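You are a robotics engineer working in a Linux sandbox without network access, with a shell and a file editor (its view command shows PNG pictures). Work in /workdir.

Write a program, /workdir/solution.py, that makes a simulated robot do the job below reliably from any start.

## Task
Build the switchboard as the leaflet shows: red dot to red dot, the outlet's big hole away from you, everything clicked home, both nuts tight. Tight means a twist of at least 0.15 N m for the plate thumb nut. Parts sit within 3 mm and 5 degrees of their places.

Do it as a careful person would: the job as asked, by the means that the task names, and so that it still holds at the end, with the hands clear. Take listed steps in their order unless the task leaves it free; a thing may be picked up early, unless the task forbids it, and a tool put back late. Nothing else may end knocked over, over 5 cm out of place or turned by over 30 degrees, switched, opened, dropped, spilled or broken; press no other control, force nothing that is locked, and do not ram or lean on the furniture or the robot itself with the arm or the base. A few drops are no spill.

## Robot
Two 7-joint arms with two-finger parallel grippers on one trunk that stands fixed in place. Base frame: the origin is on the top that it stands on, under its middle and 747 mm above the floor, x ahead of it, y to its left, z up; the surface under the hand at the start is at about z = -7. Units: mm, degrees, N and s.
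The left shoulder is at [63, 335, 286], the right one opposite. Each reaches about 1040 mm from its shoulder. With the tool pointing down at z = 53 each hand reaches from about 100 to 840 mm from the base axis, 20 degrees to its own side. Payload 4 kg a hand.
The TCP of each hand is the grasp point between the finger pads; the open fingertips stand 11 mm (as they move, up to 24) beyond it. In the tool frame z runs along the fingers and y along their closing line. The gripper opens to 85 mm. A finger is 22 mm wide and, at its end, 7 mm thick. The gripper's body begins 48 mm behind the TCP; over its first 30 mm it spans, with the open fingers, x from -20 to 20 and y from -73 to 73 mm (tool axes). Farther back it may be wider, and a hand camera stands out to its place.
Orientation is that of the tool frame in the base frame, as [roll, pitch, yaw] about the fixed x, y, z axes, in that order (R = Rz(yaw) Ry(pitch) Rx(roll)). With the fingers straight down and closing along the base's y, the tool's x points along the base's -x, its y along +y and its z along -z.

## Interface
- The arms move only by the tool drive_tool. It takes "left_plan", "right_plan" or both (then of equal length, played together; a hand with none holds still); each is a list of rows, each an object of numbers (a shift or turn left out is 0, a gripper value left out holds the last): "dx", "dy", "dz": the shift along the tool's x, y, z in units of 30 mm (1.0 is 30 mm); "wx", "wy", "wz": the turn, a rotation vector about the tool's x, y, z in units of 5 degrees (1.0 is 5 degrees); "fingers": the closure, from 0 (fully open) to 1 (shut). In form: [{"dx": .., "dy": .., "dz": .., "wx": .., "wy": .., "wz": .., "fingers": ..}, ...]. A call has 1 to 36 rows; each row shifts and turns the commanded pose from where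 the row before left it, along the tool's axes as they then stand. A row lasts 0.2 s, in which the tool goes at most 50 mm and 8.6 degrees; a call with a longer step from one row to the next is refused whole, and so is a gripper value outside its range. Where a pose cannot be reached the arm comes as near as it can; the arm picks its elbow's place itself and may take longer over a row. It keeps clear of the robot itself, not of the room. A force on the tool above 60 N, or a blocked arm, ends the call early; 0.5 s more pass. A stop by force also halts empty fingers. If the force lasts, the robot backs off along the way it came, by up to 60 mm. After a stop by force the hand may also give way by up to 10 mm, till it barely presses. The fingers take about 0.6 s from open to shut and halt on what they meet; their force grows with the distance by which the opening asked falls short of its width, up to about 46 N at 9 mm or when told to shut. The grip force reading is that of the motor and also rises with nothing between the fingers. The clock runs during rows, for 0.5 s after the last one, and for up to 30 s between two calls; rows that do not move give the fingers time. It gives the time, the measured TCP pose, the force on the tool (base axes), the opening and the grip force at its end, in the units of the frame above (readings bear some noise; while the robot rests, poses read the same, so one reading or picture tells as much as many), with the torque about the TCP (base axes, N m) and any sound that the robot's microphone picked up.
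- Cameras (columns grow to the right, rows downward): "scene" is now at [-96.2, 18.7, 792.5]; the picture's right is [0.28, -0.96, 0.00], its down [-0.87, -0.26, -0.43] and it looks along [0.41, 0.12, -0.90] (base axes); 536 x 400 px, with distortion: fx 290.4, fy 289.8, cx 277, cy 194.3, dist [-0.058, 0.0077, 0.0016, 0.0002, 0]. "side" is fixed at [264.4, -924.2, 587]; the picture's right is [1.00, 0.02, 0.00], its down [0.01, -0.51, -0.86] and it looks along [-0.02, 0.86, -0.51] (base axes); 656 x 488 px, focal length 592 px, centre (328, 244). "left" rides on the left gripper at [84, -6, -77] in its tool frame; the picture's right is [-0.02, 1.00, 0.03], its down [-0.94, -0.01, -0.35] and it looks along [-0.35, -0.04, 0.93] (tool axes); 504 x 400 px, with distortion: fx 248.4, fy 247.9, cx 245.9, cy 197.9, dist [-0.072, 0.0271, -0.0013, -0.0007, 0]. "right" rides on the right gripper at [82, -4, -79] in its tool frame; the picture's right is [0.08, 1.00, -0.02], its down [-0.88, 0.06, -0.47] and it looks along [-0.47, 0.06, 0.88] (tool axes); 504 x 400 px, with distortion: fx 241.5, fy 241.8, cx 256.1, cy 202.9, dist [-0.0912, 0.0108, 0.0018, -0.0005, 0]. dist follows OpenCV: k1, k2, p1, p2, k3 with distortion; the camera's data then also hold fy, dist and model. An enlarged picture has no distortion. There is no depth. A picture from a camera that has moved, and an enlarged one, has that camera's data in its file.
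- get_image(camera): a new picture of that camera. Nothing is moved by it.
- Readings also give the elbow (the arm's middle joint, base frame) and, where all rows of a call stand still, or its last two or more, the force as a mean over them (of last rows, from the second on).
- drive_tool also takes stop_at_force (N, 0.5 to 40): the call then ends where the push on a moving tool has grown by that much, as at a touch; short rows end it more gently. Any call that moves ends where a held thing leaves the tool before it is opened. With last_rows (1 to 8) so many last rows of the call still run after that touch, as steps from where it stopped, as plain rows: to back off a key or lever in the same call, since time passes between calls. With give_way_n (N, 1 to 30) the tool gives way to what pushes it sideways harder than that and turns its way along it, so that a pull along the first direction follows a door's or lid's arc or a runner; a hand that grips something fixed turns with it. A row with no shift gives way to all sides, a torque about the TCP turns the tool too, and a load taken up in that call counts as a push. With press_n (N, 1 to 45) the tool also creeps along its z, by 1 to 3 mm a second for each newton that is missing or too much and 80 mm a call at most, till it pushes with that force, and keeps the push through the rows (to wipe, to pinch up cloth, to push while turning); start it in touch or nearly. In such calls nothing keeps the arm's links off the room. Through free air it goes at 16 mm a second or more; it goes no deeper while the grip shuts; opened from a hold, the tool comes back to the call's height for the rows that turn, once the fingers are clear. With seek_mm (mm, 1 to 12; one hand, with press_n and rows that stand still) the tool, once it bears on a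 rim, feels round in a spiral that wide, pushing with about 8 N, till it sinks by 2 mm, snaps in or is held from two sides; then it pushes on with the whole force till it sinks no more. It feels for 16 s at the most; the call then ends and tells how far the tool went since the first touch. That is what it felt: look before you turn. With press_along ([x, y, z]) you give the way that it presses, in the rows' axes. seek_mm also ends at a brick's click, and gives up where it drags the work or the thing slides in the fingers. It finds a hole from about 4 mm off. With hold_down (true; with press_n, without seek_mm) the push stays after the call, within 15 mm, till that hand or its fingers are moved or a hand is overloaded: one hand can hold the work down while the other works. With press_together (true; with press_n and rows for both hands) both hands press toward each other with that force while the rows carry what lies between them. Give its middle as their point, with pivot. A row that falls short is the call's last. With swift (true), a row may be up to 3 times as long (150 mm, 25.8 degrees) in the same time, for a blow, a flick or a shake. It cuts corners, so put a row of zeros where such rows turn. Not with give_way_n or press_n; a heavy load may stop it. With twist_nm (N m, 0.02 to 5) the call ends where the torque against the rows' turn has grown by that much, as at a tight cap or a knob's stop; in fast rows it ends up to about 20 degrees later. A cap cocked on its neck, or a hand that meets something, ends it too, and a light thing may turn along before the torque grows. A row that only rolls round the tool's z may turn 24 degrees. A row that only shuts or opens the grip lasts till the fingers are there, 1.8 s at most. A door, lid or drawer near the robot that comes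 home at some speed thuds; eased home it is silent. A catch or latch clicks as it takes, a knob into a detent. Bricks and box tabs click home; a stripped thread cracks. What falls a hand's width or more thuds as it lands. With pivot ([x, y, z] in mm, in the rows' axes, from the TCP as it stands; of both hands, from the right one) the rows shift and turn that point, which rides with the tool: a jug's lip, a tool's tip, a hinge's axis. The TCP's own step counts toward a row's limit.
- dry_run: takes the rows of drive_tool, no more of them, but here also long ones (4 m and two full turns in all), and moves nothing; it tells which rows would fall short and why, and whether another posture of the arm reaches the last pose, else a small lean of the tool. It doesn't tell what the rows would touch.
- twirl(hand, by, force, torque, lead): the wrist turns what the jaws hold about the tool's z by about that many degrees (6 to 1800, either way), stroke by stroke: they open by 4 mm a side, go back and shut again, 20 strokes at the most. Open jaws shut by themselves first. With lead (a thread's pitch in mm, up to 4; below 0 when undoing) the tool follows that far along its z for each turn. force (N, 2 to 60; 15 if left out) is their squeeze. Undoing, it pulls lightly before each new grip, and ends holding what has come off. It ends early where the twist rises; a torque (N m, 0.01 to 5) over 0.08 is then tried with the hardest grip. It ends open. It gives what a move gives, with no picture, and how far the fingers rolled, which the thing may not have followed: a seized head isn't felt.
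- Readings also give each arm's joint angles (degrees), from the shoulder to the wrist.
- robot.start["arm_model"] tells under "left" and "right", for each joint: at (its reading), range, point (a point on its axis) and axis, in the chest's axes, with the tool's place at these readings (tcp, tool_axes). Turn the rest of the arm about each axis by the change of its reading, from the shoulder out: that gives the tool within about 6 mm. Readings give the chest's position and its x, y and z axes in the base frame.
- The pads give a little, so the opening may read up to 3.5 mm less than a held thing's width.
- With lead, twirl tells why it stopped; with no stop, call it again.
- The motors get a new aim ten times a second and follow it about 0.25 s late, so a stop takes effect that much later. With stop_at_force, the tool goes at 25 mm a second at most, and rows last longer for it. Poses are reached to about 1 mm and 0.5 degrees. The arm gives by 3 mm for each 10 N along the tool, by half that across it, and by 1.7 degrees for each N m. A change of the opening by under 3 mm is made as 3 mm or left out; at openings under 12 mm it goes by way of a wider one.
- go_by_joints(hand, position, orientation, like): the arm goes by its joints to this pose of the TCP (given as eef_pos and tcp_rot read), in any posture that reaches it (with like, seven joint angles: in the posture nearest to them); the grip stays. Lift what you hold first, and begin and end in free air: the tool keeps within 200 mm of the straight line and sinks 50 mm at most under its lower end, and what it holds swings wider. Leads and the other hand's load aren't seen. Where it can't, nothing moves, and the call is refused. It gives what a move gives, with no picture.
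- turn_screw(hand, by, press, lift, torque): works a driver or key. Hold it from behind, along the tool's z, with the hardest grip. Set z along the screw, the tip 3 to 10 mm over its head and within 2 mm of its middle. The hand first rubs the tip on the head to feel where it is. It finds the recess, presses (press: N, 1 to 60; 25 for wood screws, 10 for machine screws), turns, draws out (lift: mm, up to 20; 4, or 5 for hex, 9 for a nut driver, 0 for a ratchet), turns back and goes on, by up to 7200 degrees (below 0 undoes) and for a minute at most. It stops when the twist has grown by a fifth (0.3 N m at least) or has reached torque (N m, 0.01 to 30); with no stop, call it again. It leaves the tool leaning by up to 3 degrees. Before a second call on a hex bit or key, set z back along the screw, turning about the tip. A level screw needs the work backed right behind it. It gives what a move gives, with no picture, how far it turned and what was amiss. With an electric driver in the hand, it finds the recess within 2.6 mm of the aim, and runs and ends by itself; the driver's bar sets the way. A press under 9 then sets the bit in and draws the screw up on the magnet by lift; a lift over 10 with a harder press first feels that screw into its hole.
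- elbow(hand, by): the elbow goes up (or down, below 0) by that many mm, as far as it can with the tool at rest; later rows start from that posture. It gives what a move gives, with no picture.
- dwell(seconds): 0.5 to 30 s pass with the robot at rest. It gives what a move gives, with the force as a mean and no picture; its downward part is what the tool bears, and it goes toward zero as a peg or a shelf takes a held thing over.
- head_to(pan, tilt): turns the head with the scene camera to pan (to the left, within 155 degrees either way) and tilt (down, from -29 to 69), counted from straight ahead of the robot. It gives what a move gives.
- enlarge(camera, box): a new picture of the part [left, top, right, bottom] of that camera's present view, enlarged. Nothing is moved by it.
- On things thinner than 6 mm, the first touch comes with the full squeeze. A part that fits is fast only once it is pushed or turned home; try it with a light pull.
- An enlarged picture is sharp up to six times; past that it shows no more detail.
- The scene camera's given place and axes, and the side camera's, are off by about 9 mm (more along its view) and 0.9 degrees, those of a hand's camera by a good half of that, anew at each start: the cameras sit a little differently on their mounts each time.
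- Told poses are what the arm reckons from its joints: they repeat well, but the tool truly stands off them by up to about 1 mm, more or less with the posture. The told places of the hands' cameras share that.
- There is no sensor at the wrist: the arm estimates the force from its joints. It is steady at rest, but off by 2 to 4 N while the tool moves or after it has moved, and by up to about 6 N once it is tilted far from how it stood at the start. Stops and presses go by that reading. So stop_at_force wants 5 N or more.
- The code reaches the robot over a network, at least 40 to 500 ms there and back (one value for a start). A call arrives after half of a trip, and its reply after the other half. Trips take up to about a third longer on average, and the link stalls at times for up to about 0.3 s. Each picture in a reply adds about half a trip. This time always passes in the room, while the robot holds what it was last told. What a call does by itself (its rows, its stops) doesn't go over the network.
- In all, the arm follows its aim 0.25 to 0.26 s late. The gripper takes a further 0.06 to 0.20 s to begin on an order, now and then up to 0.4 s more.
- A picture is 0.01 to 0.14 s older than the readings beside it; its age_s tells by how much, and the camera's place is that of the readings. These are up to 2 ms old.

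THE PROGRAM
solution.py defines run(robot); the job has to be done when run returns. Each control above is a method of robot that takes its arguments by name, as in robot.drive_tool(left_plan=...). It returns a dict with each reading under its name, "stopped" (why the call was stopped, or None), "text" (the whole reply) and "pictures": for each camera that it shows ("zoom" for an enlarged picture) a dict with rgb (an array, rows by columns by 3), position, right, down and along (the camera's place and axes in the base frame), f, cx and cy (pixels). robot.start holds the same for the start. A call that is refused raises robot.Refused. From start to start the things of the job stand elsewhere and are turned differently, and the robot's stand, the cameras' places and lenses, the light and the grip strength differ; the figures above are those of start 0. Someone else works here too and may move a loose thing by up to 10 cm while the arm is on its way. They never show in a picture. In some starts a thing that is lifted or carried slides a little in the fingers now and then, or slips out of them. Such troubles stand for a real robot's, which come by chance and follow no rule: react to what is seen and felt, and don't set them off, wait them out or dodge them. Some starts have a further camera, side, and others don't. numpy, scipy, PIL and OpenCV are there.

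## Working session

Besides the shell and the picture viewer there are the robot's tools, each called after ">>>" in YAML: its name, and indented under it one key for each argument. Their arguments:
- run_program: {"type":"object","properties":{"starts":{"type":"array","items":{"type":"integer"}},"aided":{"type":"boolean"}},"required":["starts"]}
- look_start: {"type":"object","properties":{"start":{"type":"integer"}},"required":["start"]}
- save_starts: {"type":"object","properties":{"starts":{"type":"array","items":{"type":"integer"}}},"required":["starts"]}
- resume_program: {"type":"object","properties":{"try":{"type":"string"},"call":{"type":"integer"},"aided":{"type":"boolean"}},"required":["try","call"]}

Start 0 reads:
time: 0.0
left_eef_pos: [547.2, 327.1, 283.0]
left_tcp_rot: [-180.0, 0.0, -180.0]
left_ft_force: [0.0, 0.0, 0.0]
left_moment: [0.0, 0.0, 0.0]
left_width: 85.3
left_finger_force: 0.0
left_joint angles: [29.0, 30.3, 48.3, 79.1, -22.5, 80.5, -160.9]
left_elbow: [252.9, 232.0, 646.9]
right_eef_pos: [424.8, -175.8, 321.5]
right_tcp_rot: [179.9, -0.1, 179.9]
right_ft_force: [0.0, 0.0, 0.0]
right_moment: [0.0, 0.0, 0.0]
right_width: 85.3
right_finger_force: 0.1
right_joint angles: [-20.5, 22.3, -62.0, 88.5, 19.7, 81.1, 137.1]
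right_elbow: [201.0, -392.1, 677.0]
chest position: [0.0, 0.1, 285.9]
chest axes: [[1.0, 0.0003, 0.0], [-0.0003, 1.0, 0.0], [0.0, 0.0, 1.0]]
head pan, tilt: [16.4, 64.7]
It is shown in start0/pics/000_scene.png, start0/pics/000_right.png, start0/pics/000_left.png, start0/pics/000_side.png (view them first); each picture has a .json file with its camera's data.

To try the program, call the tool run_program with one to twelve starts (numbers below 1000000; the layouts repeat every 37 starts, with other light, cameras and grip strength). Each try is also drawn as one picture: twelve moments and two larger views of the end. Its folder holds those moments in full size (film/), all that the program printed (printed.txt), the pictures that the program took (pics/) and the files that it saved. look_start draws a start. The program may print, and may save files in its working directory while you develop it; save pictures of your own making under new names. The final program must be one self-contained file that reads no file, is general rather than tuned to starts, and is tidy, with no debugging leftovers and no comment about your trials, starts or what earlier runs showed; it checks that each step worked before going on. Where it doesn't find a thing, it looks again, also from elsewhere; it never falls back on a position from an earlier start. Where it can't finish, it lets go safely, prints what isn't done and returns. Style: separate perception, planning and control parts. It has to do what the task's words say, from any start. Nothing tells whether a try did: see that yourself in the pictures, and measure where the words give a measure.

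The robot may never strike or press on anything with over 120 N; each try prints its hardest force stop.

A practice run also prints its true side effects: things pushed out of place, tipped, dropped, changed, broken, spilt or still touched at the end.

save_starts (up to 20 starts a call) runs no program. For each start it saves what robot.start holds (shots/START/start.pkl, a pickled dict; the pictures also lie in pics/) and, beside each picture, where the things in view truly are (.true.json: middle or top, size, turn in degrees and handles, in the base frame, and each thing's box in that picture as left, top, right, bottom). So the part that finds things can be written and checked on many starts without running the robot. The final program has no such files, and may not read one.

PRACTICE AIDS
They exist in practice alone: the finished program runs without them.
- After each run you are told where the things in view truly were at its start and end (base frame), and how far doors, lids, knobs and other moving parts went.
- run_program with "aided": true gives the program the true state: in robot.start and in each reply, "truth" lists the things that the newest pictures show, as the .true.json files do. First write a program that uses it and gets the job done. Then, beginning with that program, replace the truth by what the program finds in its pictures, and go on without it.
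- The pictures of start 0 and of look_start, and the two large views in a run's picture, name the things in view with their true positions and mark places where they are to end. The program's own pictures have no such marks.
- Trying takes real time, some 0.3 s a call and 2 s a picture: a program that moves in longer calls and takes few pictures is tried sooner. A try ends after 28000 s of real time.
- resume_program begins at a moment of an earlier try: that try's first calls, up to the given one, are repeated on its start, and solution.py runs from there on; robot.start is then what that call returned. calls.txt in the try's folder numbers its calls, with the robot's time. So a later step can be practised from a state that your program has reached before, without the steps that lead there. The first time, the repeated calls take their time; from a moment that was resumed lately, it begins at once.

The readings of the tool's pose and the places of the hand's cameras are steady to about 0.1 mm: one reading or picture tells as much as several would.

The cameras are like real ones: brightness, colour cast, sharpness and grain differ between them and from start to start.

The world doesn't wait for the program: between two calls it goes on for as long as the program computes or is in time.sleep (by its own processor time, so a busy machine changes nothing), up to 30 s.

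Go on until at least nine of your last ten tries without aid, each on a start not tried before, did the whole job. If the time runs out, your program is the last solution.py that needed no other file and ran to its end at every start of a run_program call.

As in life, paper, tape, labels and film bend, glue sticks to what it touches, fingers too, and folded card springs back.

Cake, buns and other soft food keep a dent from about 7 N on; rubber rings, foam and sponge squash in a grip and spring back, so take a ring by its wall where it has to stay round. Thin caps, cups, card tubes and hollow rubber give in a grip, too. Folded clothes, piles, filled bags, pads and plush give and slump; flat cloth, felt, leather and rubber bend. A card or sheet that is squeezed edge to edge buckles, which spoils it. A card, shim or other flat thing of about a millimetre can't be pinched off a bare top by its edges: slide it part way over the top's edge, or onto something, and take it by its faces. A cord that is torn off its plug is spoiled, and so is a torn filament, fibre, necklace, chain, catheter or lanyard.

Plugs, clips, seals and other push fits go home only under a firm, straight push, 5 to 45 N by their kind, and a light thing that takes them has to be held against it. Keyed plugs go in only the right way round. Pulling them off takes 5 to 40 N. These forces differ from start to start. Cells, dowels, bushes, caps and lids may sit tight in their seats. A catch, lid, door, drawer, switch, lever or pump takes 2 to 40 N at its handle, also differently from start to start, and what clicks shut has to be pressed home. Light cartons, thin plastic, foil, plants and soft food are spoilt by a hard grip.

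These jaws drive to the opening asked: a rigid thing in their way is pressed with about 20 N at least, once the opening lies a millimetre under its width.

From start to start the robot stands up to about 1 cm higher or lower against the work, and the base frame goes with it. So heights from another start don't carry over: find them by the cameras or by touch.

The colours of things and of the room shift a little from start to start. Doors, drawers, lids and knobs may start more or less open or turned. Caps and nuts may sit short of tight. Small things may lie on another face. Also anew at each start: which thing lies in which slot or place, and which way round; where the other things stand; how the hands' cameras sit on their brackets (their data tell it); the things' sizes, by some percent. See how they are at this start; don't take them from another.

```bash
cd /workdir && ls -laR . | head -50 && cat start0/pics/*.json && nproc && free -g && python3 -c "import cv2, scipy, numpy; print(cv2.__version__, scipy.__version__, numpy.__version__)"
```

```text
.:
total 16
drwxr-xr-x  4 agent agent 4096 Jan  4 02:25 .
drwxr-xr-x 22 root  root  4096 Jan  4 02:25 ..
drwxr-xr-x  2 agent agent 4096 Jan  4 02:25 pics
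drwxr-xr-x  3 agent agent 4096 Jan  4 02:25 start0

./pics:
total 8
drwxr-xr-x 2 agent agent 4096 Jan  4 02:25 .
drwxr-xr-x 4 agent agent 4096 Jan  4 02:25 ..

./start0:
total 12
drwxr-xr-x 3 agent agent 4096 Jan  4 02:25 .
drwxr-xr-x 4 agent agent 4096 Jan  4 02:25 ..
drwxr-xr-x 2 agent agent 4096 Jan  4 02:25 pics

./start0/pics:
total 1268
drwxr-xr-x 2 agent agent   4096 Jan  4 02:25 .
drwxr-xr-x 3 agent agent   4096 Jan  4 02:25 ..
-rw-r--r-- 1 agent agent    274 Jan  1  1970 000_left.json
-rw-r--r-- 1 agent agent 229204 Jan  1  1970 000_left.png
-rw-r--r-- 1 agent agent    272 Jan  1  1970 000_right.json
-rw-r--r-- 1 agent agent 294869 Jan  1  1970 000_right.png
-rw-r--r-- 1 agent agent    271 Jan  1  1970 000_scene.json
-rw-r--r-- 1 agent agent 325281 Jan  1  1970 000_scene.png
-rw-r--r-- 1 agent agent    194 Jan  1  1970 000_side.json
-rw-r--r-- 1 agent agent 420120 Jan  1  1970 000_side.png
{"position": [464.1, 320.3, 359.9], "right": [0.0231, 0.9992, -0.0345], "down": [0.935, -0.0094, 0.3545], "along": [0.3538, -0.0404, -0.9344], "f": 248.4, "cx": 245.9, "cy": 197.9, "fy": 247.9, "dist": [-0.072, 0.0271, -0.0013, -0.0007, 0], "model": "radial", "age_s": 0.04}{"position": [343.0, -180.1, 400.6], "right": [-0.0746, 0.9969, 0.0251], "down": [0.8827, 0.0543, 0.4668], "along": [0.464, 0.057, -0.884], "f": 241.5, "cx": 256.1, "cy": 202.9, "fy": 241.8, "dist": [-0.0912, 0.0108, 0.0018, -0.0005, 0], "model": "radial", "age_s": 0.026}{"position": [-96.2, 18.7, 792.5], "right": [0.2825, -0.9593, 0.0], "down": [-0.8675, -0.2555, -0.4267], "along": [0.4093, 0.1205, -0.9044], "f": 290.4, "cx": 277.0, "cy": 194.3, "fy": 289.8, "dist": [-0.058, 0.0077, 0.0016, 0.0002, 0], "model": "radial", "age_s": 0.033}{"position": [264.4, -924.2, 587.0], "right": [0.9997, 0.0236, 0.0], "down":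 [0.0119, -0.5063, -0.8623], "along": [-0.0203, 0.862, -0.5064], "f": 591.7, "cx": 328.0, "cy": 244.0, "age_s": 0.115}2
               total        used        free      shared  buff/cache   available
Mem:               3           0           3           0           0           3
Swap:              0           0           0
4.12.0 1.16.1 2.3.5
```

View /workdir/start0/pics/000_scene.png

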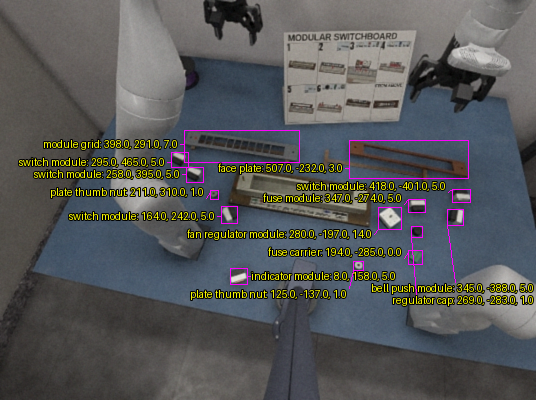

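View /workdir/start0/pics/000_right.png

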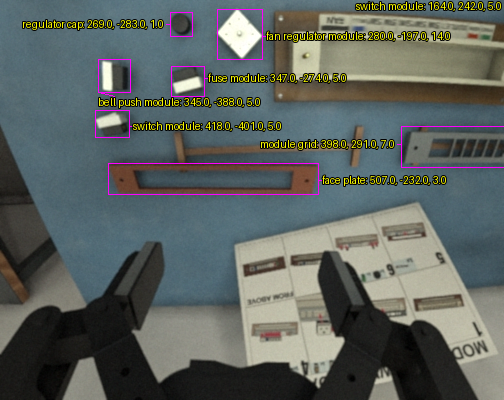

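View /workdir/start0/pics/000_left.png

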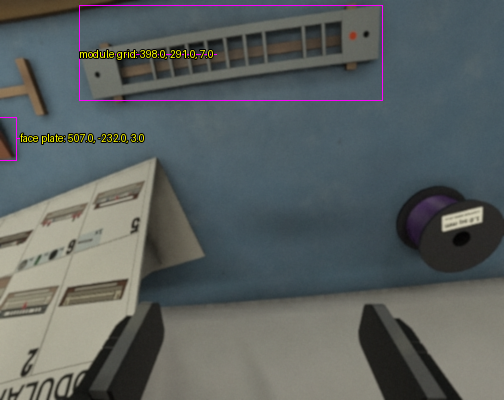

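View /workdir/start0/pics/000_side.png

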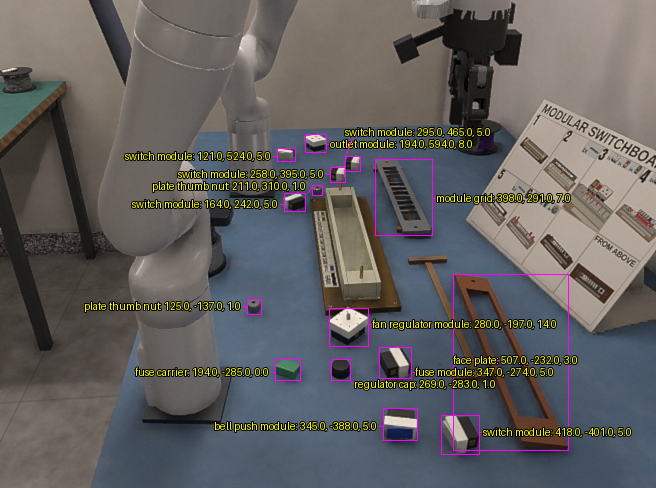

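```bash
cd /workdir && cat > solution.py << 'EOF'
import numpy as np, pickle
from PIL import Image
def run(robot):
    s = robot.start
    print(s.keys())
    for k,v in s.items():
        if k not in ('pictures',):
            print(k, ':', v)
    for name, box in dict(leaf=[275,25,420,130], l1=[282,38,352,85], l2=[345,38,415,85], l3=[282,78,352,125], l4=[345,78,415,125], box=[222,160,382,240]).items():
        r = robot.enlarge(camera='scene', box=box)
        print(r.keys(), r['text'])
        p = r['pictures']['zoom']
        print({k:v for k,v in p.items() if k!='rgb'}, p['rgb'].shape)
        Image.fromarray(p['rgb']).save(f'my_{name}.png')
EOF
```

```text
(no output)
```

>>> run_program:
  starts: [0]
  aided: true

```text
start 0: the program ran to its end; ended at 3 s after 6 calls; force stops 0; side effects: none; picture: runs/001_start0/film.png
truly, at the start (base frame, mm): module grid middle [398.0, 291.0, 7.0], turned -84.0 degrees; face plate middle [507.0, -232.0, 3.0], turned -86.0 degrees; fuse module middle [347.0, -274.0, 5.0], turned -163.0 degrees; indicator module middle [8.0, 158.0, 5.0], turned 34.0 degrees; outlet module middle [194.0, 594.0, 8.0], turned 123.0 degrees; switch module middle [258.0, 395.0, 5.0], turned 170.0 degrees; switch module middle [295.0, 465.0, 5.0], turned 169.0 degrees; switch module middle [164.0, 242.0, 5.0], turned -48.0 degrees; switch module middle [121.0, 524.0, 5.0], turned 70.0 degrees; switch module middle [418.0, -401.0, 5.0], turned 13.0 degrees; bell push module middle [345.0, -388.0, 5.0], turned 84.0 degrees; fan regulator module middle [280.0, -197.0, 14.0], turned 50.0 degrees; fuse carrier middle [194.0, -285.0, 0.0], turned 66.0 degrees; regulator cap middle [269.0, -283.0, 1.0], turned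 23.0 degrees; plate thumb nut middle [211.0, 310.0, 1.0], turned 32.0 degrees; plate thumb nut middle [125.0, -137.0, 1.0], turned -67.0 degrees
truly, at the end (base frame, mm): module grid middle [398.0, 291.0, 7.0], turned -84.0 degrees; face plate middle [507.0, -232.0, 3.0], turned -86.0 degrees; fuse module middle [347.0, -274.0, 5.0], turned -163.0 degrees; indicator module middle [8.0, 158.0, 5.0], turned 34.0 degrees; outlet module middle [194.0, 594.0, 8.0], turned 123.0 degrees; switch module middle [258.0, 395.0, 5.0], turned 170.0 degrees; switch module middle [295.0, 465.0, 5.0], turned 169.0 degrees; switch module middle [164.0, 242.0, 5.0], turned -48.0 degrees; switch module middle [121.0, 524.0, 5.0], turned 70.0 degrees; switch module middle [418.0, -401.0, 5.0], turned 13.0 degrees; bell push module middle [345.0, -388.0, 5.0], turned 84.0 degrees; fan regulator module middle [280.0, -197.0, 14.0], turned 50.0 degrees; fuse carrier middle [194.0, -285.0, 0.0], turned 66.0 degrees; regulator cap middle [269.0, -283.0, 1.0], turned 23.0 degrees; plate thumb nut middle [211.0, 310.0, 1.0], turned 32.0 degrees; plate thumb nut middle [125.0, -137.0, 1.0], turned -67.0 degrees
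, False, False, False], 'tcp': [424.8, -175.7, 35.9], 'tool_axes': [[-1.0, 0.0022, 0.0011], [0.0022, 1.0, 0.0017], [-0.0011, 0.0017, -1.0]]}}
dict_keys(['stopped', 'text', '3.55 times; it has an f, cx and cy of its own', 'truth', 'pictures']) 3.55 times; it has an f, cx and cy of its own
{'position': array([-96.2,  18.8, 792.5]), 'right': array([ 0.2822, -0.9594,  0.    ]), 'down': array([-0.8676, -0.2552, -0.4267]), 'along': array([ 0.4094,  0.1204, -0.9044]), 'f': 1030.8, 'cx': 8.6, 'cy': 625.3, 'age_s': 0.04} (396, 536, 3)
dict_keys(['stopped', 'text', '7.48 times; it has an f, cx and cy of its own', 'truth', 'pictures']) 7.48 times; it has an f, cx and cy of its own
{'position': array([-96.2,  18.8, 792.5]), 'right': array([ 0.2822, -0.9594,  0.    ]), 'down': array([-0.8676, -0.2552, -0.4267]), 'along': array([ 0.4094,  0.1204, -0.9044]), 'f': 2172.0, 'cx': -37.8, 'cy': 1211.5, 'age_s': 0.039} (396, 536, 3)
dict_keys(['stopped', 'text', '7.29 times; it has an f, cx and cy of its own', 'truth', 'pictures']) 7.29 times; it has an f, cx and cy of its own
{'position': array([-96.2,  18.8, 792.5]), 'right': array([ 0.2822, -0.9594,  0.    ]), 'down': array([-0.8676, -0.2552, -0.4267]), 'along': array([ 0.4094,  0.1204, -0.9044]), 'f': 2116.2, 'cx': -502.0, 'cy': 1192.3, 'age_s': 0.034} (396, 536, 3)
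dict_keys(['stopped', 'text', '7.55 times; it has an f, cx and cy of its own', 'truth', 'pictures']) 7.55 times; it has an f, cx and cy of its own
{'position': array([-96.2,  18.8, 792.5]), 'right': array([ 0.2822, -0.9594,  0.    ]), 'down': array([-0.8676, -0.2552, -0.4267]), 'along': array([ 0.4094,  0.1204, -0.9044]), 'f': 2191.3, 'cx': -38.1, 'cy': 907.6, 'age_s': 0.043} (396, 536, 3)
dict_keys(['stopped', 'text', '7.37 times; it has an f, cx and cy of its own', 'truth', 'pictures']) 7.37 times; it has an f, cx and cy of its own
{'position': array([-96.2,  18.8, 792.5]), 'right': array([ 0.2822, -0.9594,  0.    ]), 'down': array([-0.8676, -0.2552, -0.4267]), 'along': array([ 0.4094,  0.1204, -0.9044]), 'f': 2139.8, 'cx': -504.9, 'cy': 896.3, 'age_s': 0.042} (396, 536, 3)
dict_keys(['stopped', 'text', '3.33 times; it has an f, cx and cy of its own', 'truth', 'pictures']) 3.33 times; it has an f, cx and cy of its own
{'position': array([-96.2,  18.8, 792.5]), 'right': array([ 0.2822, -0.9594,  0.    ]), 'down': array([-0.8676, -0.2552, -0.4267]), 'along': array([ 0.4094,  0.1204, -0.9044]), 'f': 966.4, 'cx': 183.6, 'cy': 178.8, 'age_s': 0.027} (396, 536, 3)
```

>>> save_starts:
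  starts: [0,1,2,3,4,5,6,7,8,9,10,11,12,13,14,15,16,17,18,19]

```text
shots/0: start.pkl, pics/000_scene.true.json, pics/000_right.true.json, pics/000_left.true.json, pics/000_side.true.json
shots/1: start.pkl, pics/000_scene.true.json, pics/000_right.true.json, pics/000_left.true.json, pics/000_side.true.json
shots/2: start.pkl, pics/000_scene.true.json, pics/000_right.true.json, pics/000_left.true.json, pics/000_side.true.json
shots/3: start.pkl, pics/000_scene.true.json, pics/000_right.true.json, pics/000_left.true.json, pics/000_side.true.json
shots/4: start.pkl, pics/000_scene.true.json, pics/000_right.true.json, pics/000_left.true.json, pics/000_side.true.json
shots/5: start.pkl, pics/000_scene.true.json, pics/000_right.true.json, pics/000_left.true.json, pics/000_side.true.json
shots/6: start.pkl, pics/000_scene.true.json, pics/000_right.true.json, pics/000_left.true.json, pics/000_side.true.json
shots/7: start.pkl, pics/000_scene.true.json, pics/000_right.true.json, pics/000_left.true.json, pics/000_side.true.json
shots/8: start.pkl, pics/000_scene.true.json, pics/000_right.true.json, pics/000_left.true.json, pics/000_side.true.json
shots/9: start.pkl, pics/000_scene.true.json, pics/000_right.true.json, pics/000_left.true.json, pics/000_side.true.json
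shots/10: start.pkl, pics/000_scene.true.json, pics/000_right.true.json, pics/000_left.true.json, pics/000_side.true.json
shots/11: start.pkl, pics/000_scene.true.json, pics/000_right.true.json, pics/000_left.true.json, pics/000_side.true.json
shots/12: start.pkl, pics/000_scene.true.json, pics/000_right.true.json, pics/000_left.true.json, pics/000_side.true.json
shots/13: start.pkl, pics/000_scene.true.json, pics/000_right.true.json, pics/000_left.true.json, pics/000_side.true.json
shots/14: start.pkl, pics/000_scene.true.json, pics/000_right.true.json, pics/000_left.true.json, pics/000_side.true.json
shots/15: start.pkl, pics/000_scene.true.json, pics/000_right.true.json, pics/000_left.true.json, pics/000_side.true.json
shots/16: start.pkl, pics/000_scene.true.json, pics/000_right.true.json, pics/000_left.true.json, pics/000_side.true.json
shots/17: start.pkl, pics/000_scene.true.json, pics/000_right.true.json, pics/000_left.true.json, pics/000_side.true.json
shots/18: start.pkl, pics/000_scene.true.json, pics/000_right.true.json, pics/000_left.true.json, pics/000_side.true.json
shots/19: start.pkl, pics/000_scene.true.json, pics/000_right.true.json, pics/000_left.true.json, pics/000_side.true.json
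```

```bash
cd /workdir && ls -R runs/001_start0 && cat runs/001_start0/printed.txt | head -c 14000; echo; cat runs/001_start0/calls.txt
```

```text
runs/001_start0:
calls.txt
film
film.png
my_box.png
my_l1.png
my_l2.png
my_l3.png
my_l4.png
my_leaf.png
pics
printed.txt
solution.py

runs/001_start0/film:
00_0s.png
01_0s.png
02_0s.png
03_0s.png
04_0s.png
05_0s.png
06_3s.png
07_3s.png
08_3s.png
09_3s.png
10_3s.png
11_3s.png

runs/001_start0/pics:
000_left.json
000_left.png
000_right.json
000_right.png
000_scene.json
000_scene.png
000_side.json
000_side.png
001_zoom.json
001_zoom.png
002_zoom.json
002_zoom.png
003_zoom.json
003_zoom.png
004_zoom.json
004_zoom.png
005_zoom.json
005_zoom.png
006_zoom.json
006_zoom.png
dict_keys(['stopped', 'text', 'time', 'left_eef_pos', 'left_tcp_rot', 'left_ft_force', 'left_moment', 'left_width', 'left_finger_force', 'left_joint angles', 'left_elbow', 'right_eef_pos', 'right_tcp_rot', 'right_ft_force', 'right_moment', 'right_width', 'right_finger_force', 'right_joint angles', 'right_elbow', 'chest position', 'chest axes', 'head pan, tilt', 'truth', 'pictures', 'arm_model'])
stopped : None
text : time: 0.0
left_eef_pos: [547.2, 327.1, 283.0]
left_tcp_rot: [-180.0, 0.0, -180.0]
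left_ft_force: [0.0, 0.0, 0.0]
left_moment: [0.0, 0.0, 0.0]
left_width: 85.3
left_finger_force: 0.0
left_joint angles: [29.0, 30.3, 48.3, 79.1, -22.5, 80.5, -160.9]
left_elbow: [252.9, 232.0, 646.9]
right_eef_pos: [424.8, -175.8, 321.5]
right_tcp_rot: [179.9, -0.1, 179.9]
right_ft_force: [0.0, 0.0, 0.0]
right_moment: [0.0, 0.0, 0.0]
right_width: 85.3
right_finger_force: 0.1
right_joint angles: [-20.5, 22.3, -62.0, 88.5, 19.7, 81.1, 137.1]
right_elbow: [201.0, -392.1, 677.0]
chest position: [0.0, 0.1, 285.9]
chest axes: [[1.0, 0.0003, 0.0], [-0.0003, 1.0, 0.0], [0.0, 0.0, 1.0]]
head pan, tilt: [16.4, 64.7]
time : 0.0
left_eef_pos : [547.2, 327.1, 283.0]
left_tcp_rot : [-180.0, 0.0, -180.0]
left_ft_force : [0.0, 0.0, 0.0]
left_moment : [0.0, 0.0, 0.0]
left_width : 85.3
left_finger_force : 0.0
left_joint angles : [29.0, 30.3, 48.3, 79.1, -22.5, 80.5, -160.9]
left_elbow : [252.9, 232.0, 646.9]
right_eef_pos : [424.8, -175.8, 321.5]
right_tcp_rot : [179.9, -0.1, 179.9]
right_ft_force : [0.0, 0.0, 0.0]
right_moment : [0.0, 0.0, 0.0]
right_width : 85.3
right_finger_force : 0.1
right_joint angles : [-20.5, 22.3, -62.0, 88.5, 19.7, 81.1, 137.1]
right_elbow : [201.0, -392.1, 677.0]
chest position : [0.0, 0.1, 285.9]
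chest axes : [[1.0, 0.0003, 0.0], [-0.0003, 1.0, 0.0], [0.0, 0.0, 1.0]]
head pan, tilt : [16.4, 64.7]
truth : [{'name': 'module grid', 'centre': [398.0, 291.0, 7.0], 'size': [369.0, 57.0, 8.0], 'yaw': -84.0, 'tilt': 0, 'foot_top_z': [3.0, 11.0]}, {'name': 'face plate', 'centre': [507.0, -232.0, 3.0], 'size': [369.0, 61.0, 8.0], 'yaw': -86.0, 'tilt': 11, 'foot_top_z': [-7.0, 13.0]}, {'name': 'fuse module', 'centre': [347.0, -274.0, 5.0], 'size': [23.0, 40.0, 35.0], 'yaw': -163.0, 'tilt': 90, 'foot_top_z': [-7.0, 16.0]}, {'name': 'indicator module', 'centre': [8.0, 158.0, 5.0], 'size': [23.0, 40.0, 33.0], 'yaw': 34.0, 'tilt': 90, 'foot_top_z': [-7.0, 16.0]}, {'name': 'outlet module', 'centre': [194.0, 594.0, 8.0], 'size': [47.0, 40.0, 30.0], 'yaw': 123.0, 'tilt': 0, 'foot_top_z': [-7.0, 23.0]}, {'name': 'switch module', 'centre': [258.0, 395.0, 5.0], 'size': [23.0, 40.0, 35.0], 'yaw': 170.0, 'tilt': 90, 'foot_top_z': [-7.0, 16.0]}, {'name': 'switch module', 'centre': [295.0, 465.0, 5.0], 'size': [23.0, 40.0, 35.0], 'yaw': 169.0, 'tilt': 90, 'foot_top_z': [-7.0, 16.0]}, {'name': 'switch module', 'centre': [164.0, 242.0, 5.0], 'size': [23.0, 40.0, 35.0], 'yaw': -48.0, 'tilt': 90, 'foot_top_z': [-7.0, 16.0]}, {'name': 'switch module', 'centre': [121.0, 524.0, 5.0], 'size': [23.0, 40.0, 35.0], 'yaw': 70.0, 'tilt': 90, 'foot_top_z': [-7.0, 16.0]}, {'name': 'switch module', 'centre': [418.0, -401.0, 5.0], 'size': [23.0, 40.0, 35.0], 'yaw': 13.0, 'tilt': 90, 'foot_top_z': [-7.0, 16.0]}, {'name': 'bell push module', 'centre': [345.0, -388.0, 5.0], 'size': [23.0, 40.0, 35.0], 'yaw': 84.0, 'tilt': 90, 'foot_top_z': [-7.0, 16.0]}, {'name': 'fan regulator module', 'centre': [280.0, -197.0, 14.0], 'size': [47.0, 40.0, 41.0], 'yaw': 50.0, 'tilt': 0, 'foot_top_z': [-7.0, 34.0]}, {'name':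 'fuse carrier', 'centre': [194.0, -285.0, 0.0], 'size': [15.0, 31.0, 22.0], 'yaw': 66.0, 'tilt': 82, 'foot_top_z': [-9.0, 10.0]}, {'name': 'regulator cap', 'centre': [269.0, -283.0, 1.0], 'size': [27.0, 27.0, 16.0], 'yaw': 23.0, 'tilt': 0, 'foot_top_z': [-7.0, 9.0]}, {'name': 'plate thumb nut', 'centre': [211.0, 310.0, 1.0], 'size': [22.0, 22.0, 16.0], 'yaw': 32.0, 'tilt': 0, 'foot_top_z': [-7.0, 9.0]}, {'name': 'plate thumb nut', 'centre': [125.0, -137.0, 1.0], 'size': [22.0, 22.0, 16.0], 'yaw': -67.0, 'tilt': 0, 'foot_top_z': [-7.0, 9.0]}]
arm_model : {'left': {'at': [28.99, 30.25, 48.31, 79.13, -22.45, 80.46, -160.93], 'range': [[-175.0, 175.0], [-126.0, 126.0], [-175.0, 175.0], [2.0, 145.0], [-175.0, 175.0], [-117.0, 117.0], [-175.0, 175.0]], 'point': [[60.0, 330.0, -128.3], [62.6, 334.7, 0.0], [158.4, 288.9, 181.8], [252.7, 231.8, 361.1], [448.5, 293.3, 324.1], [547.3, 327.2, 306.5], [547.3, 327.0, 139.0]], 'axis': [[0.0, 0.0, -1.0], [0.4846, 0.8747, 0.0], [0.4407, -0.2441, 0.8638], [-0.242, 0.8944, 0.3762], [0.932, 0.3221, -0.1661], [-0.3267, 0.9451, -0.0004], [-0.0003, -0.0005, -1.0]], 'slides': [False, False, False, False, False, False, False], 'tcp': [547.2, 326.9, -3.0], 'tool_axes': [[-1.0, 0.0001, 0.0003], [0.0001, 1.0, -0.0005], [-0.0003, -0.0005, -1.0]]}, 'right': {'at': [-20.5, 22.26, -62.02, 88.52, 19.67, 81.13, 137.08], 'range': [[-175.0, 175.0], [-126.0, 126.0], [-175.0, 175.0], [2.0, 145.0], [-175.0, 175.0], [-117.0, 117.0], [-175.0, 175.0]], 'point': [[60.0, -330.0, -128.3], [58.1, -335.0, 0.0], [130.5, -368.9, 194.7], [201.3, -392.2, 391.6], [348.6, -247.6, 361.7], [425.3, -176.4, 345.4], [425.0, -176.0, 177.9]], 'axis': [[0.0, 0.0, 1.0], [0.3503, 0.9367, 0.0], [-0.3548, 0.1327, -0.9255], [-0.6012, 0.7257, 0.3345], [-0.7249, -0.6715, 0.1538], [-0.6793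, 0.7338, 0.002], [0.0011, -0.0017, 1.0]], 'slides': [False, False, False, False, False, False, False], 'tcp': [424.8, -175.7, 35.9], 'tool_axes': [[-1.0, 0.0022, 0.0011], [0.0022, 1.0, 0.0017], [-0.0011, 0.0017, -1.0]]}}
dict_keys(['stopped', 'text', '3.55 times; it has an f, cx and cy of its own', 'truth', 'pictures']) 3.55 times; it has an f, cx and cy of its own
{'position': array([-96.2,  18.8, 792.5]), 'right': array([ 0.2822, -0.9594,  0.    ]), 'down': array([-0.8676, -0.2552, -0.4267]), 'along': array([ 0.4094,  0.1204, -0.9044]), 'f': 1030.8, 'cx': 8.6, 'cy': 625.3, 'age_s': 0.04} (396, 536, 3)
dict_keys(['stopped', 'text', '7.48 times; it has an f, cx and cy of its own', 'truth', 'pictures']) 7.48 times; it has an f, cx and cy of its own
{'position': array([-96.2,  18.8, 792.5]), 'right': array([ 0.2822, -0.9594,  0.    ]), 'down': array([-0.8676, -0.2552, -0.4267]), 'along': array([ 0.4094,  0.1204, -0.9044]), 'f': 2172.0, 'cx': -37.8, 'cy': 1211.5, 'age_s': 0.039} (396, 536, 3)
dict_keys(['stopped', 'text', '7.29 times; it has an f, cx and cy of its own', 'truth', 'pictures']) 7.29 times; it has an f, cx and cy of its own
{'position': array([-96.2,  18.8, 792.5]), 'right': array([ 0.2822, -0.9594,  0.    ]), 'down': array([-0.8676, -0.2552, -0.4267]), 'along': array([ 0.4094,  0.1204, -0.9044]), 'f': 2116.2, 'cx': -502.0, 'cy': 1192.3, 'age_s': 0.034} (396, 536, 3)
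dict_keys(['stopped', 'text', '7.55 times; it has an f, cx and cy of its own', 'truth', 'pictures']) 7.55 times; it has an f, cx and cy of its own
{'position': array([-96.2,  18.8, 792.5]), 'right': array([ 0.2822, -0.9594,  0.    ]), 'down': array([-0.8676, -0.2552, -0.4267]), 'along': array([ 0.4094,  0.1204, -0.9044]), 'f': 2191.3, 'cx': -38.1, 'cy': 907.6, 'age_s': 0.043} (396, 536, 3)
dict_keys(['stopped', 'text', '7.37 times; it has an f, cx and cy of its own', 'truth', 'pictures']) 7.37 times; it has an f, cx and cy of its own
{'position': array([-96.2,  18.8, 792.5]), 'right': array([ 0.2822, -0.9594,  0.    ]), 'down': array([-0.8676, -0.2552, -0.4267]), 'along': array([ 0.4094,  0.1204, -0.9044]), 'f': 2139.8, 'cx': -504.9, 'cy': 896.3, 'age_s': 0.042} (396, 536, 3)
dict_keys(['stopped', 'text', '3.33 times; it has an f, cx and cy of its own', 'truth', 'pictures']) 3.33 times; it has an f, cx and cy of its own
{'position': array([-96.2,  18.8, 792.5]), 'right': array([ 0.2822, -0.9594,  0.    ]), 'down': array([-0.8676, -0.2552, -0.4267]), 'along': array([ 0.4094,  0.1204, -0.9044]), 'f': 966.4, 'cx': 183.6, 'cy': 178.8, 'age_s': 0.027} (396, 536, 3)

1 0.1 s enlarge
2 0.6 s enlarge
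3 1.0 s enlarge
4 1.5 s enlarge
5 1.9 s enlarge
6 2.4 s enlarge
```

View /workdir/runs/001_start0/film.png

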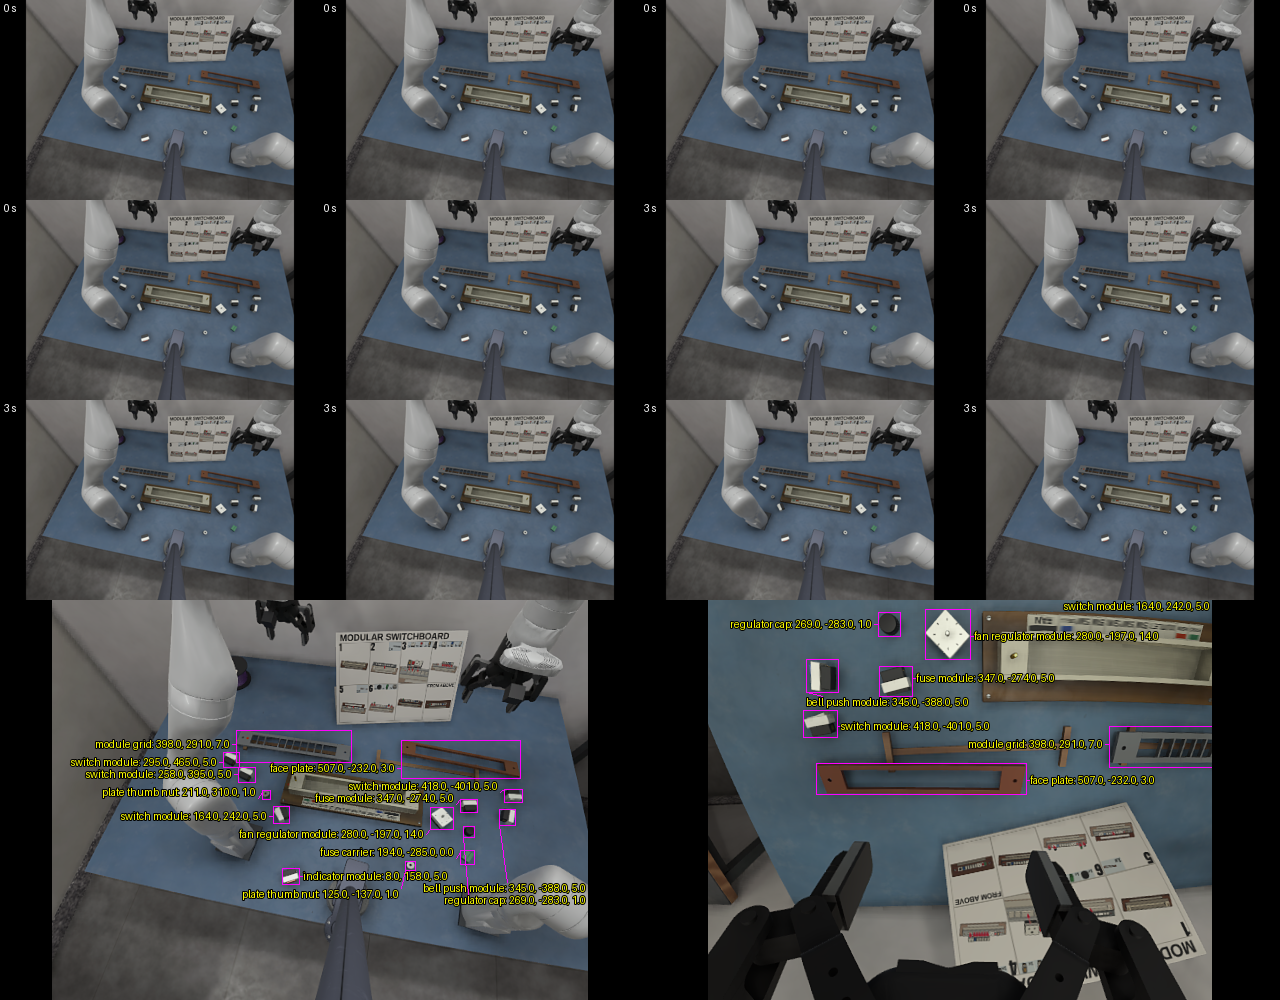

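```bash
cd /workdir && mkdir -p dev tmp && cat > dev/mont.py << 'EOF'
import sys
from PIL import Image, ImageDraw
def mont(files, out, cols=2, scale=1.0, label=False):
    ims=[Image.open(f).convert('RGB') for f in files]
    if scale!=1: ims=[i.resize((int(i.width*scale),int(i.height*scale)),Image.LANCZOS) for i in ims]
    w=max(i.width for i in ims);h=max(i.height for i in ims)
    rows=(len(ims)+cols-1)//cols
    M=Image.new('RGB',(w*cols,h*rows))
    d=ImageDraw.Draw(M)
    for k,i in enumerate(ims):
        M.paste(i,((k%cols)*w,(k//cols)*h))
        if label: d.text(((k%cols)*w+3,(k//cols)*h+3),'/'.join(files[k].split('/')[-3:])[-34:],fill=(255,255,0))
    M.save(out)
if __name__=='__main__':
    mont(sys.argv[4:],sys.argv[1],int(sys.argv[2]),float(sys.argv[3]),True)
EOF
R=runs/001_start0; python3 dev/mont.py tmp/m.png 2 1.3 $R/my_l1.png $R/my_l2.png $R/my_l3.png $R/my_l4.png $R/my_leaf.png $R/my_box.png
```

```text
(no output)
```

View /workdir/tmp/m.png

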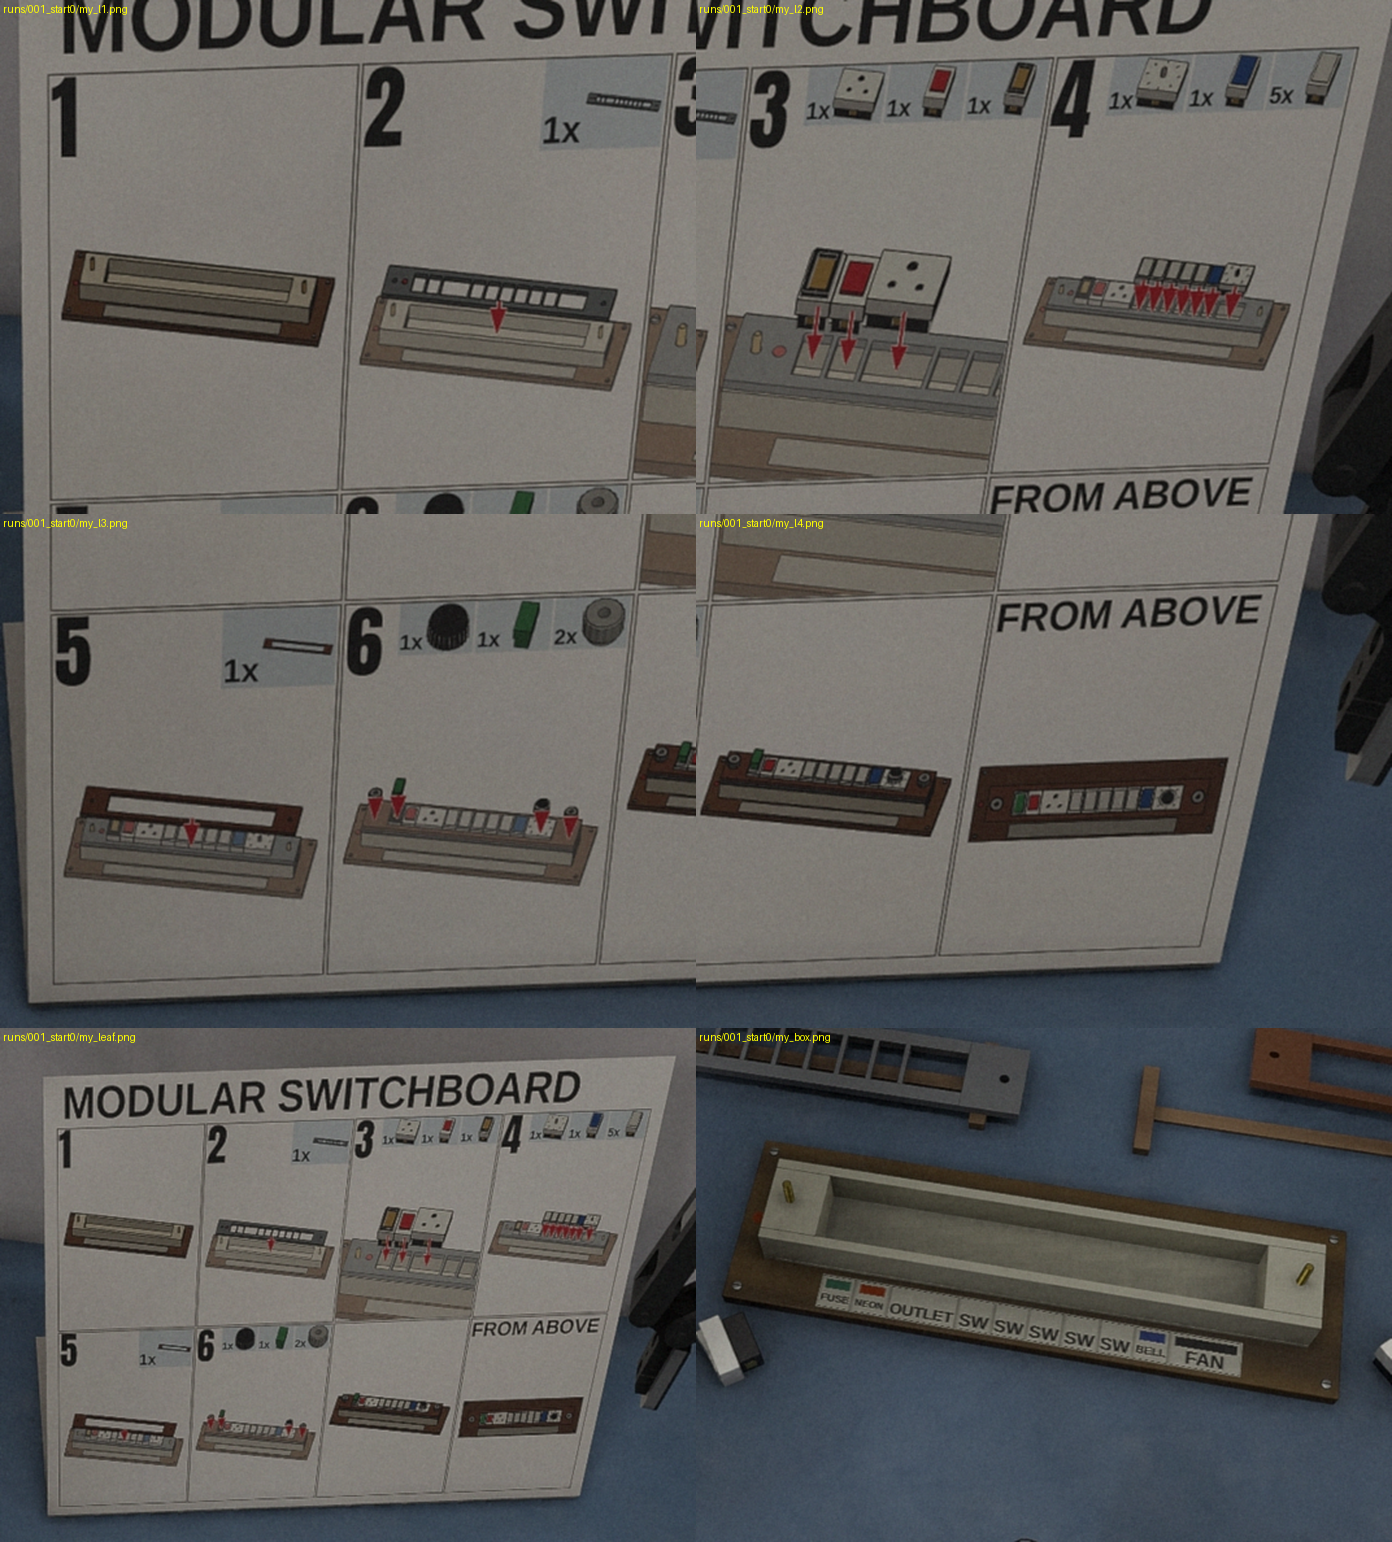

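```bash
cd /workdir && ls shots/*/pics | head -30; python3 dev/mont.py tmp/m.png 3 1.0 $(for i in 1 2 3 4 5 6 7 8 9; do echo shots/$i/pics/000_scene.png; done); python3 dev/mont.py tmp/m2.png 3 1.0 $(for i in 10 11 12 13 14 15 16 17 18; do echo shots/$i/pics/000_scene.png; done); cat shots/1/pics/000_scene.true.json | head -c 1500
```

```text
shots/0/pics:
000_left.json
000_left.png
000_left.true.json
000_right.json
000_right.png
000_right.true.json
000_scene.json
000_scene.png
000_scene.true.json
000_side.json
000_side.png
000_side.true.json

shots/1/pics:
000_left.json
000_left.png
000_left.true.json
000_right.json
000_right.png
000_right.true.json
000_scene.json
000_scene.png
000_scene.true.json
000_side.json
000_side.png
000_side.true.json

shots/10/pics:
000_left.json
{"time_s": 0.0, "things": [{"name": "module grid", "centre": [441.0, 146.0, 2.0], "size": [347.0, 53.0, 8.0], "yaw": 105.0, "tilt": 1, "foot_top_z": [-6.0, 9.0], "box": [116, 142, 220, 203]}, {"name": "face plate", "centre": [477.0, -331.0, 4.0], "size": [347.0, 57.0, 8.0], "yaw": -95.0, "tilt": 0, "foot_top_z": [1.0, 8.0], "box": [252, 112, 353, 142]}, {"name": "fuse module", "centre": [212.0, 130.0, 1.0], "size": [22.0, 38.0, 33.0], "yaw": -81.0, "tilt": 90, "foot_top_z": [-9.0, 12.0], "box": [179, 226, 195, 242]}, {"name": "indicator module", "centre": [338.0, -553.0, 1.0], "size": [22.0, 38.0, 31.0], "yaw": -10.0, "tilt": 90, "foot_top_z": [-9.0, 12.0], "box": [371, 137, 385, 149]}, {"name": "outlet module", "centre": [245.0, 311.0, 5.0], "size": [44.0, 38.0, 28.0], "yaw": 178.0, "tilt": 0, "foot_top_z": [-9.0, 19.0], "box": [116, 231, 133, 249]}, {"name": "switch module", "centre": [45.0, 97.0, 1.0], "size": [22.0, 38.0, 33.0], "yaw": -63.0, "tilt": 90, "foot_top_z": [-9.0, 12.0], "box": [203, 277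, 220, 295]}, {"name": "switch module", "centre": [160.0, 240.0, 1.0], "size": [22.0, 38.0, 33.0], "yaw": 164.0, "tilt": 90, "foot_top_z": [-9.0, 12.0], "box": [145, 255, 161, 268]}, {"name": "switch module", "centre": [208.0, -487.0, 1.0], "size": [22.0, 38.0, 33.0], "yaw": 61.0, "tilt": 90, "foot_top_z": [-9.0, 12.0]}, {"name": "switch module", "centre": [188.0, -112.0, 1.0], "size": [22.0, 38.0, 33.0], "yaw": -21.0, "tilt": 90, "foot_top_z": [-9.0, 12.0], "box": [261, 212, 27
```

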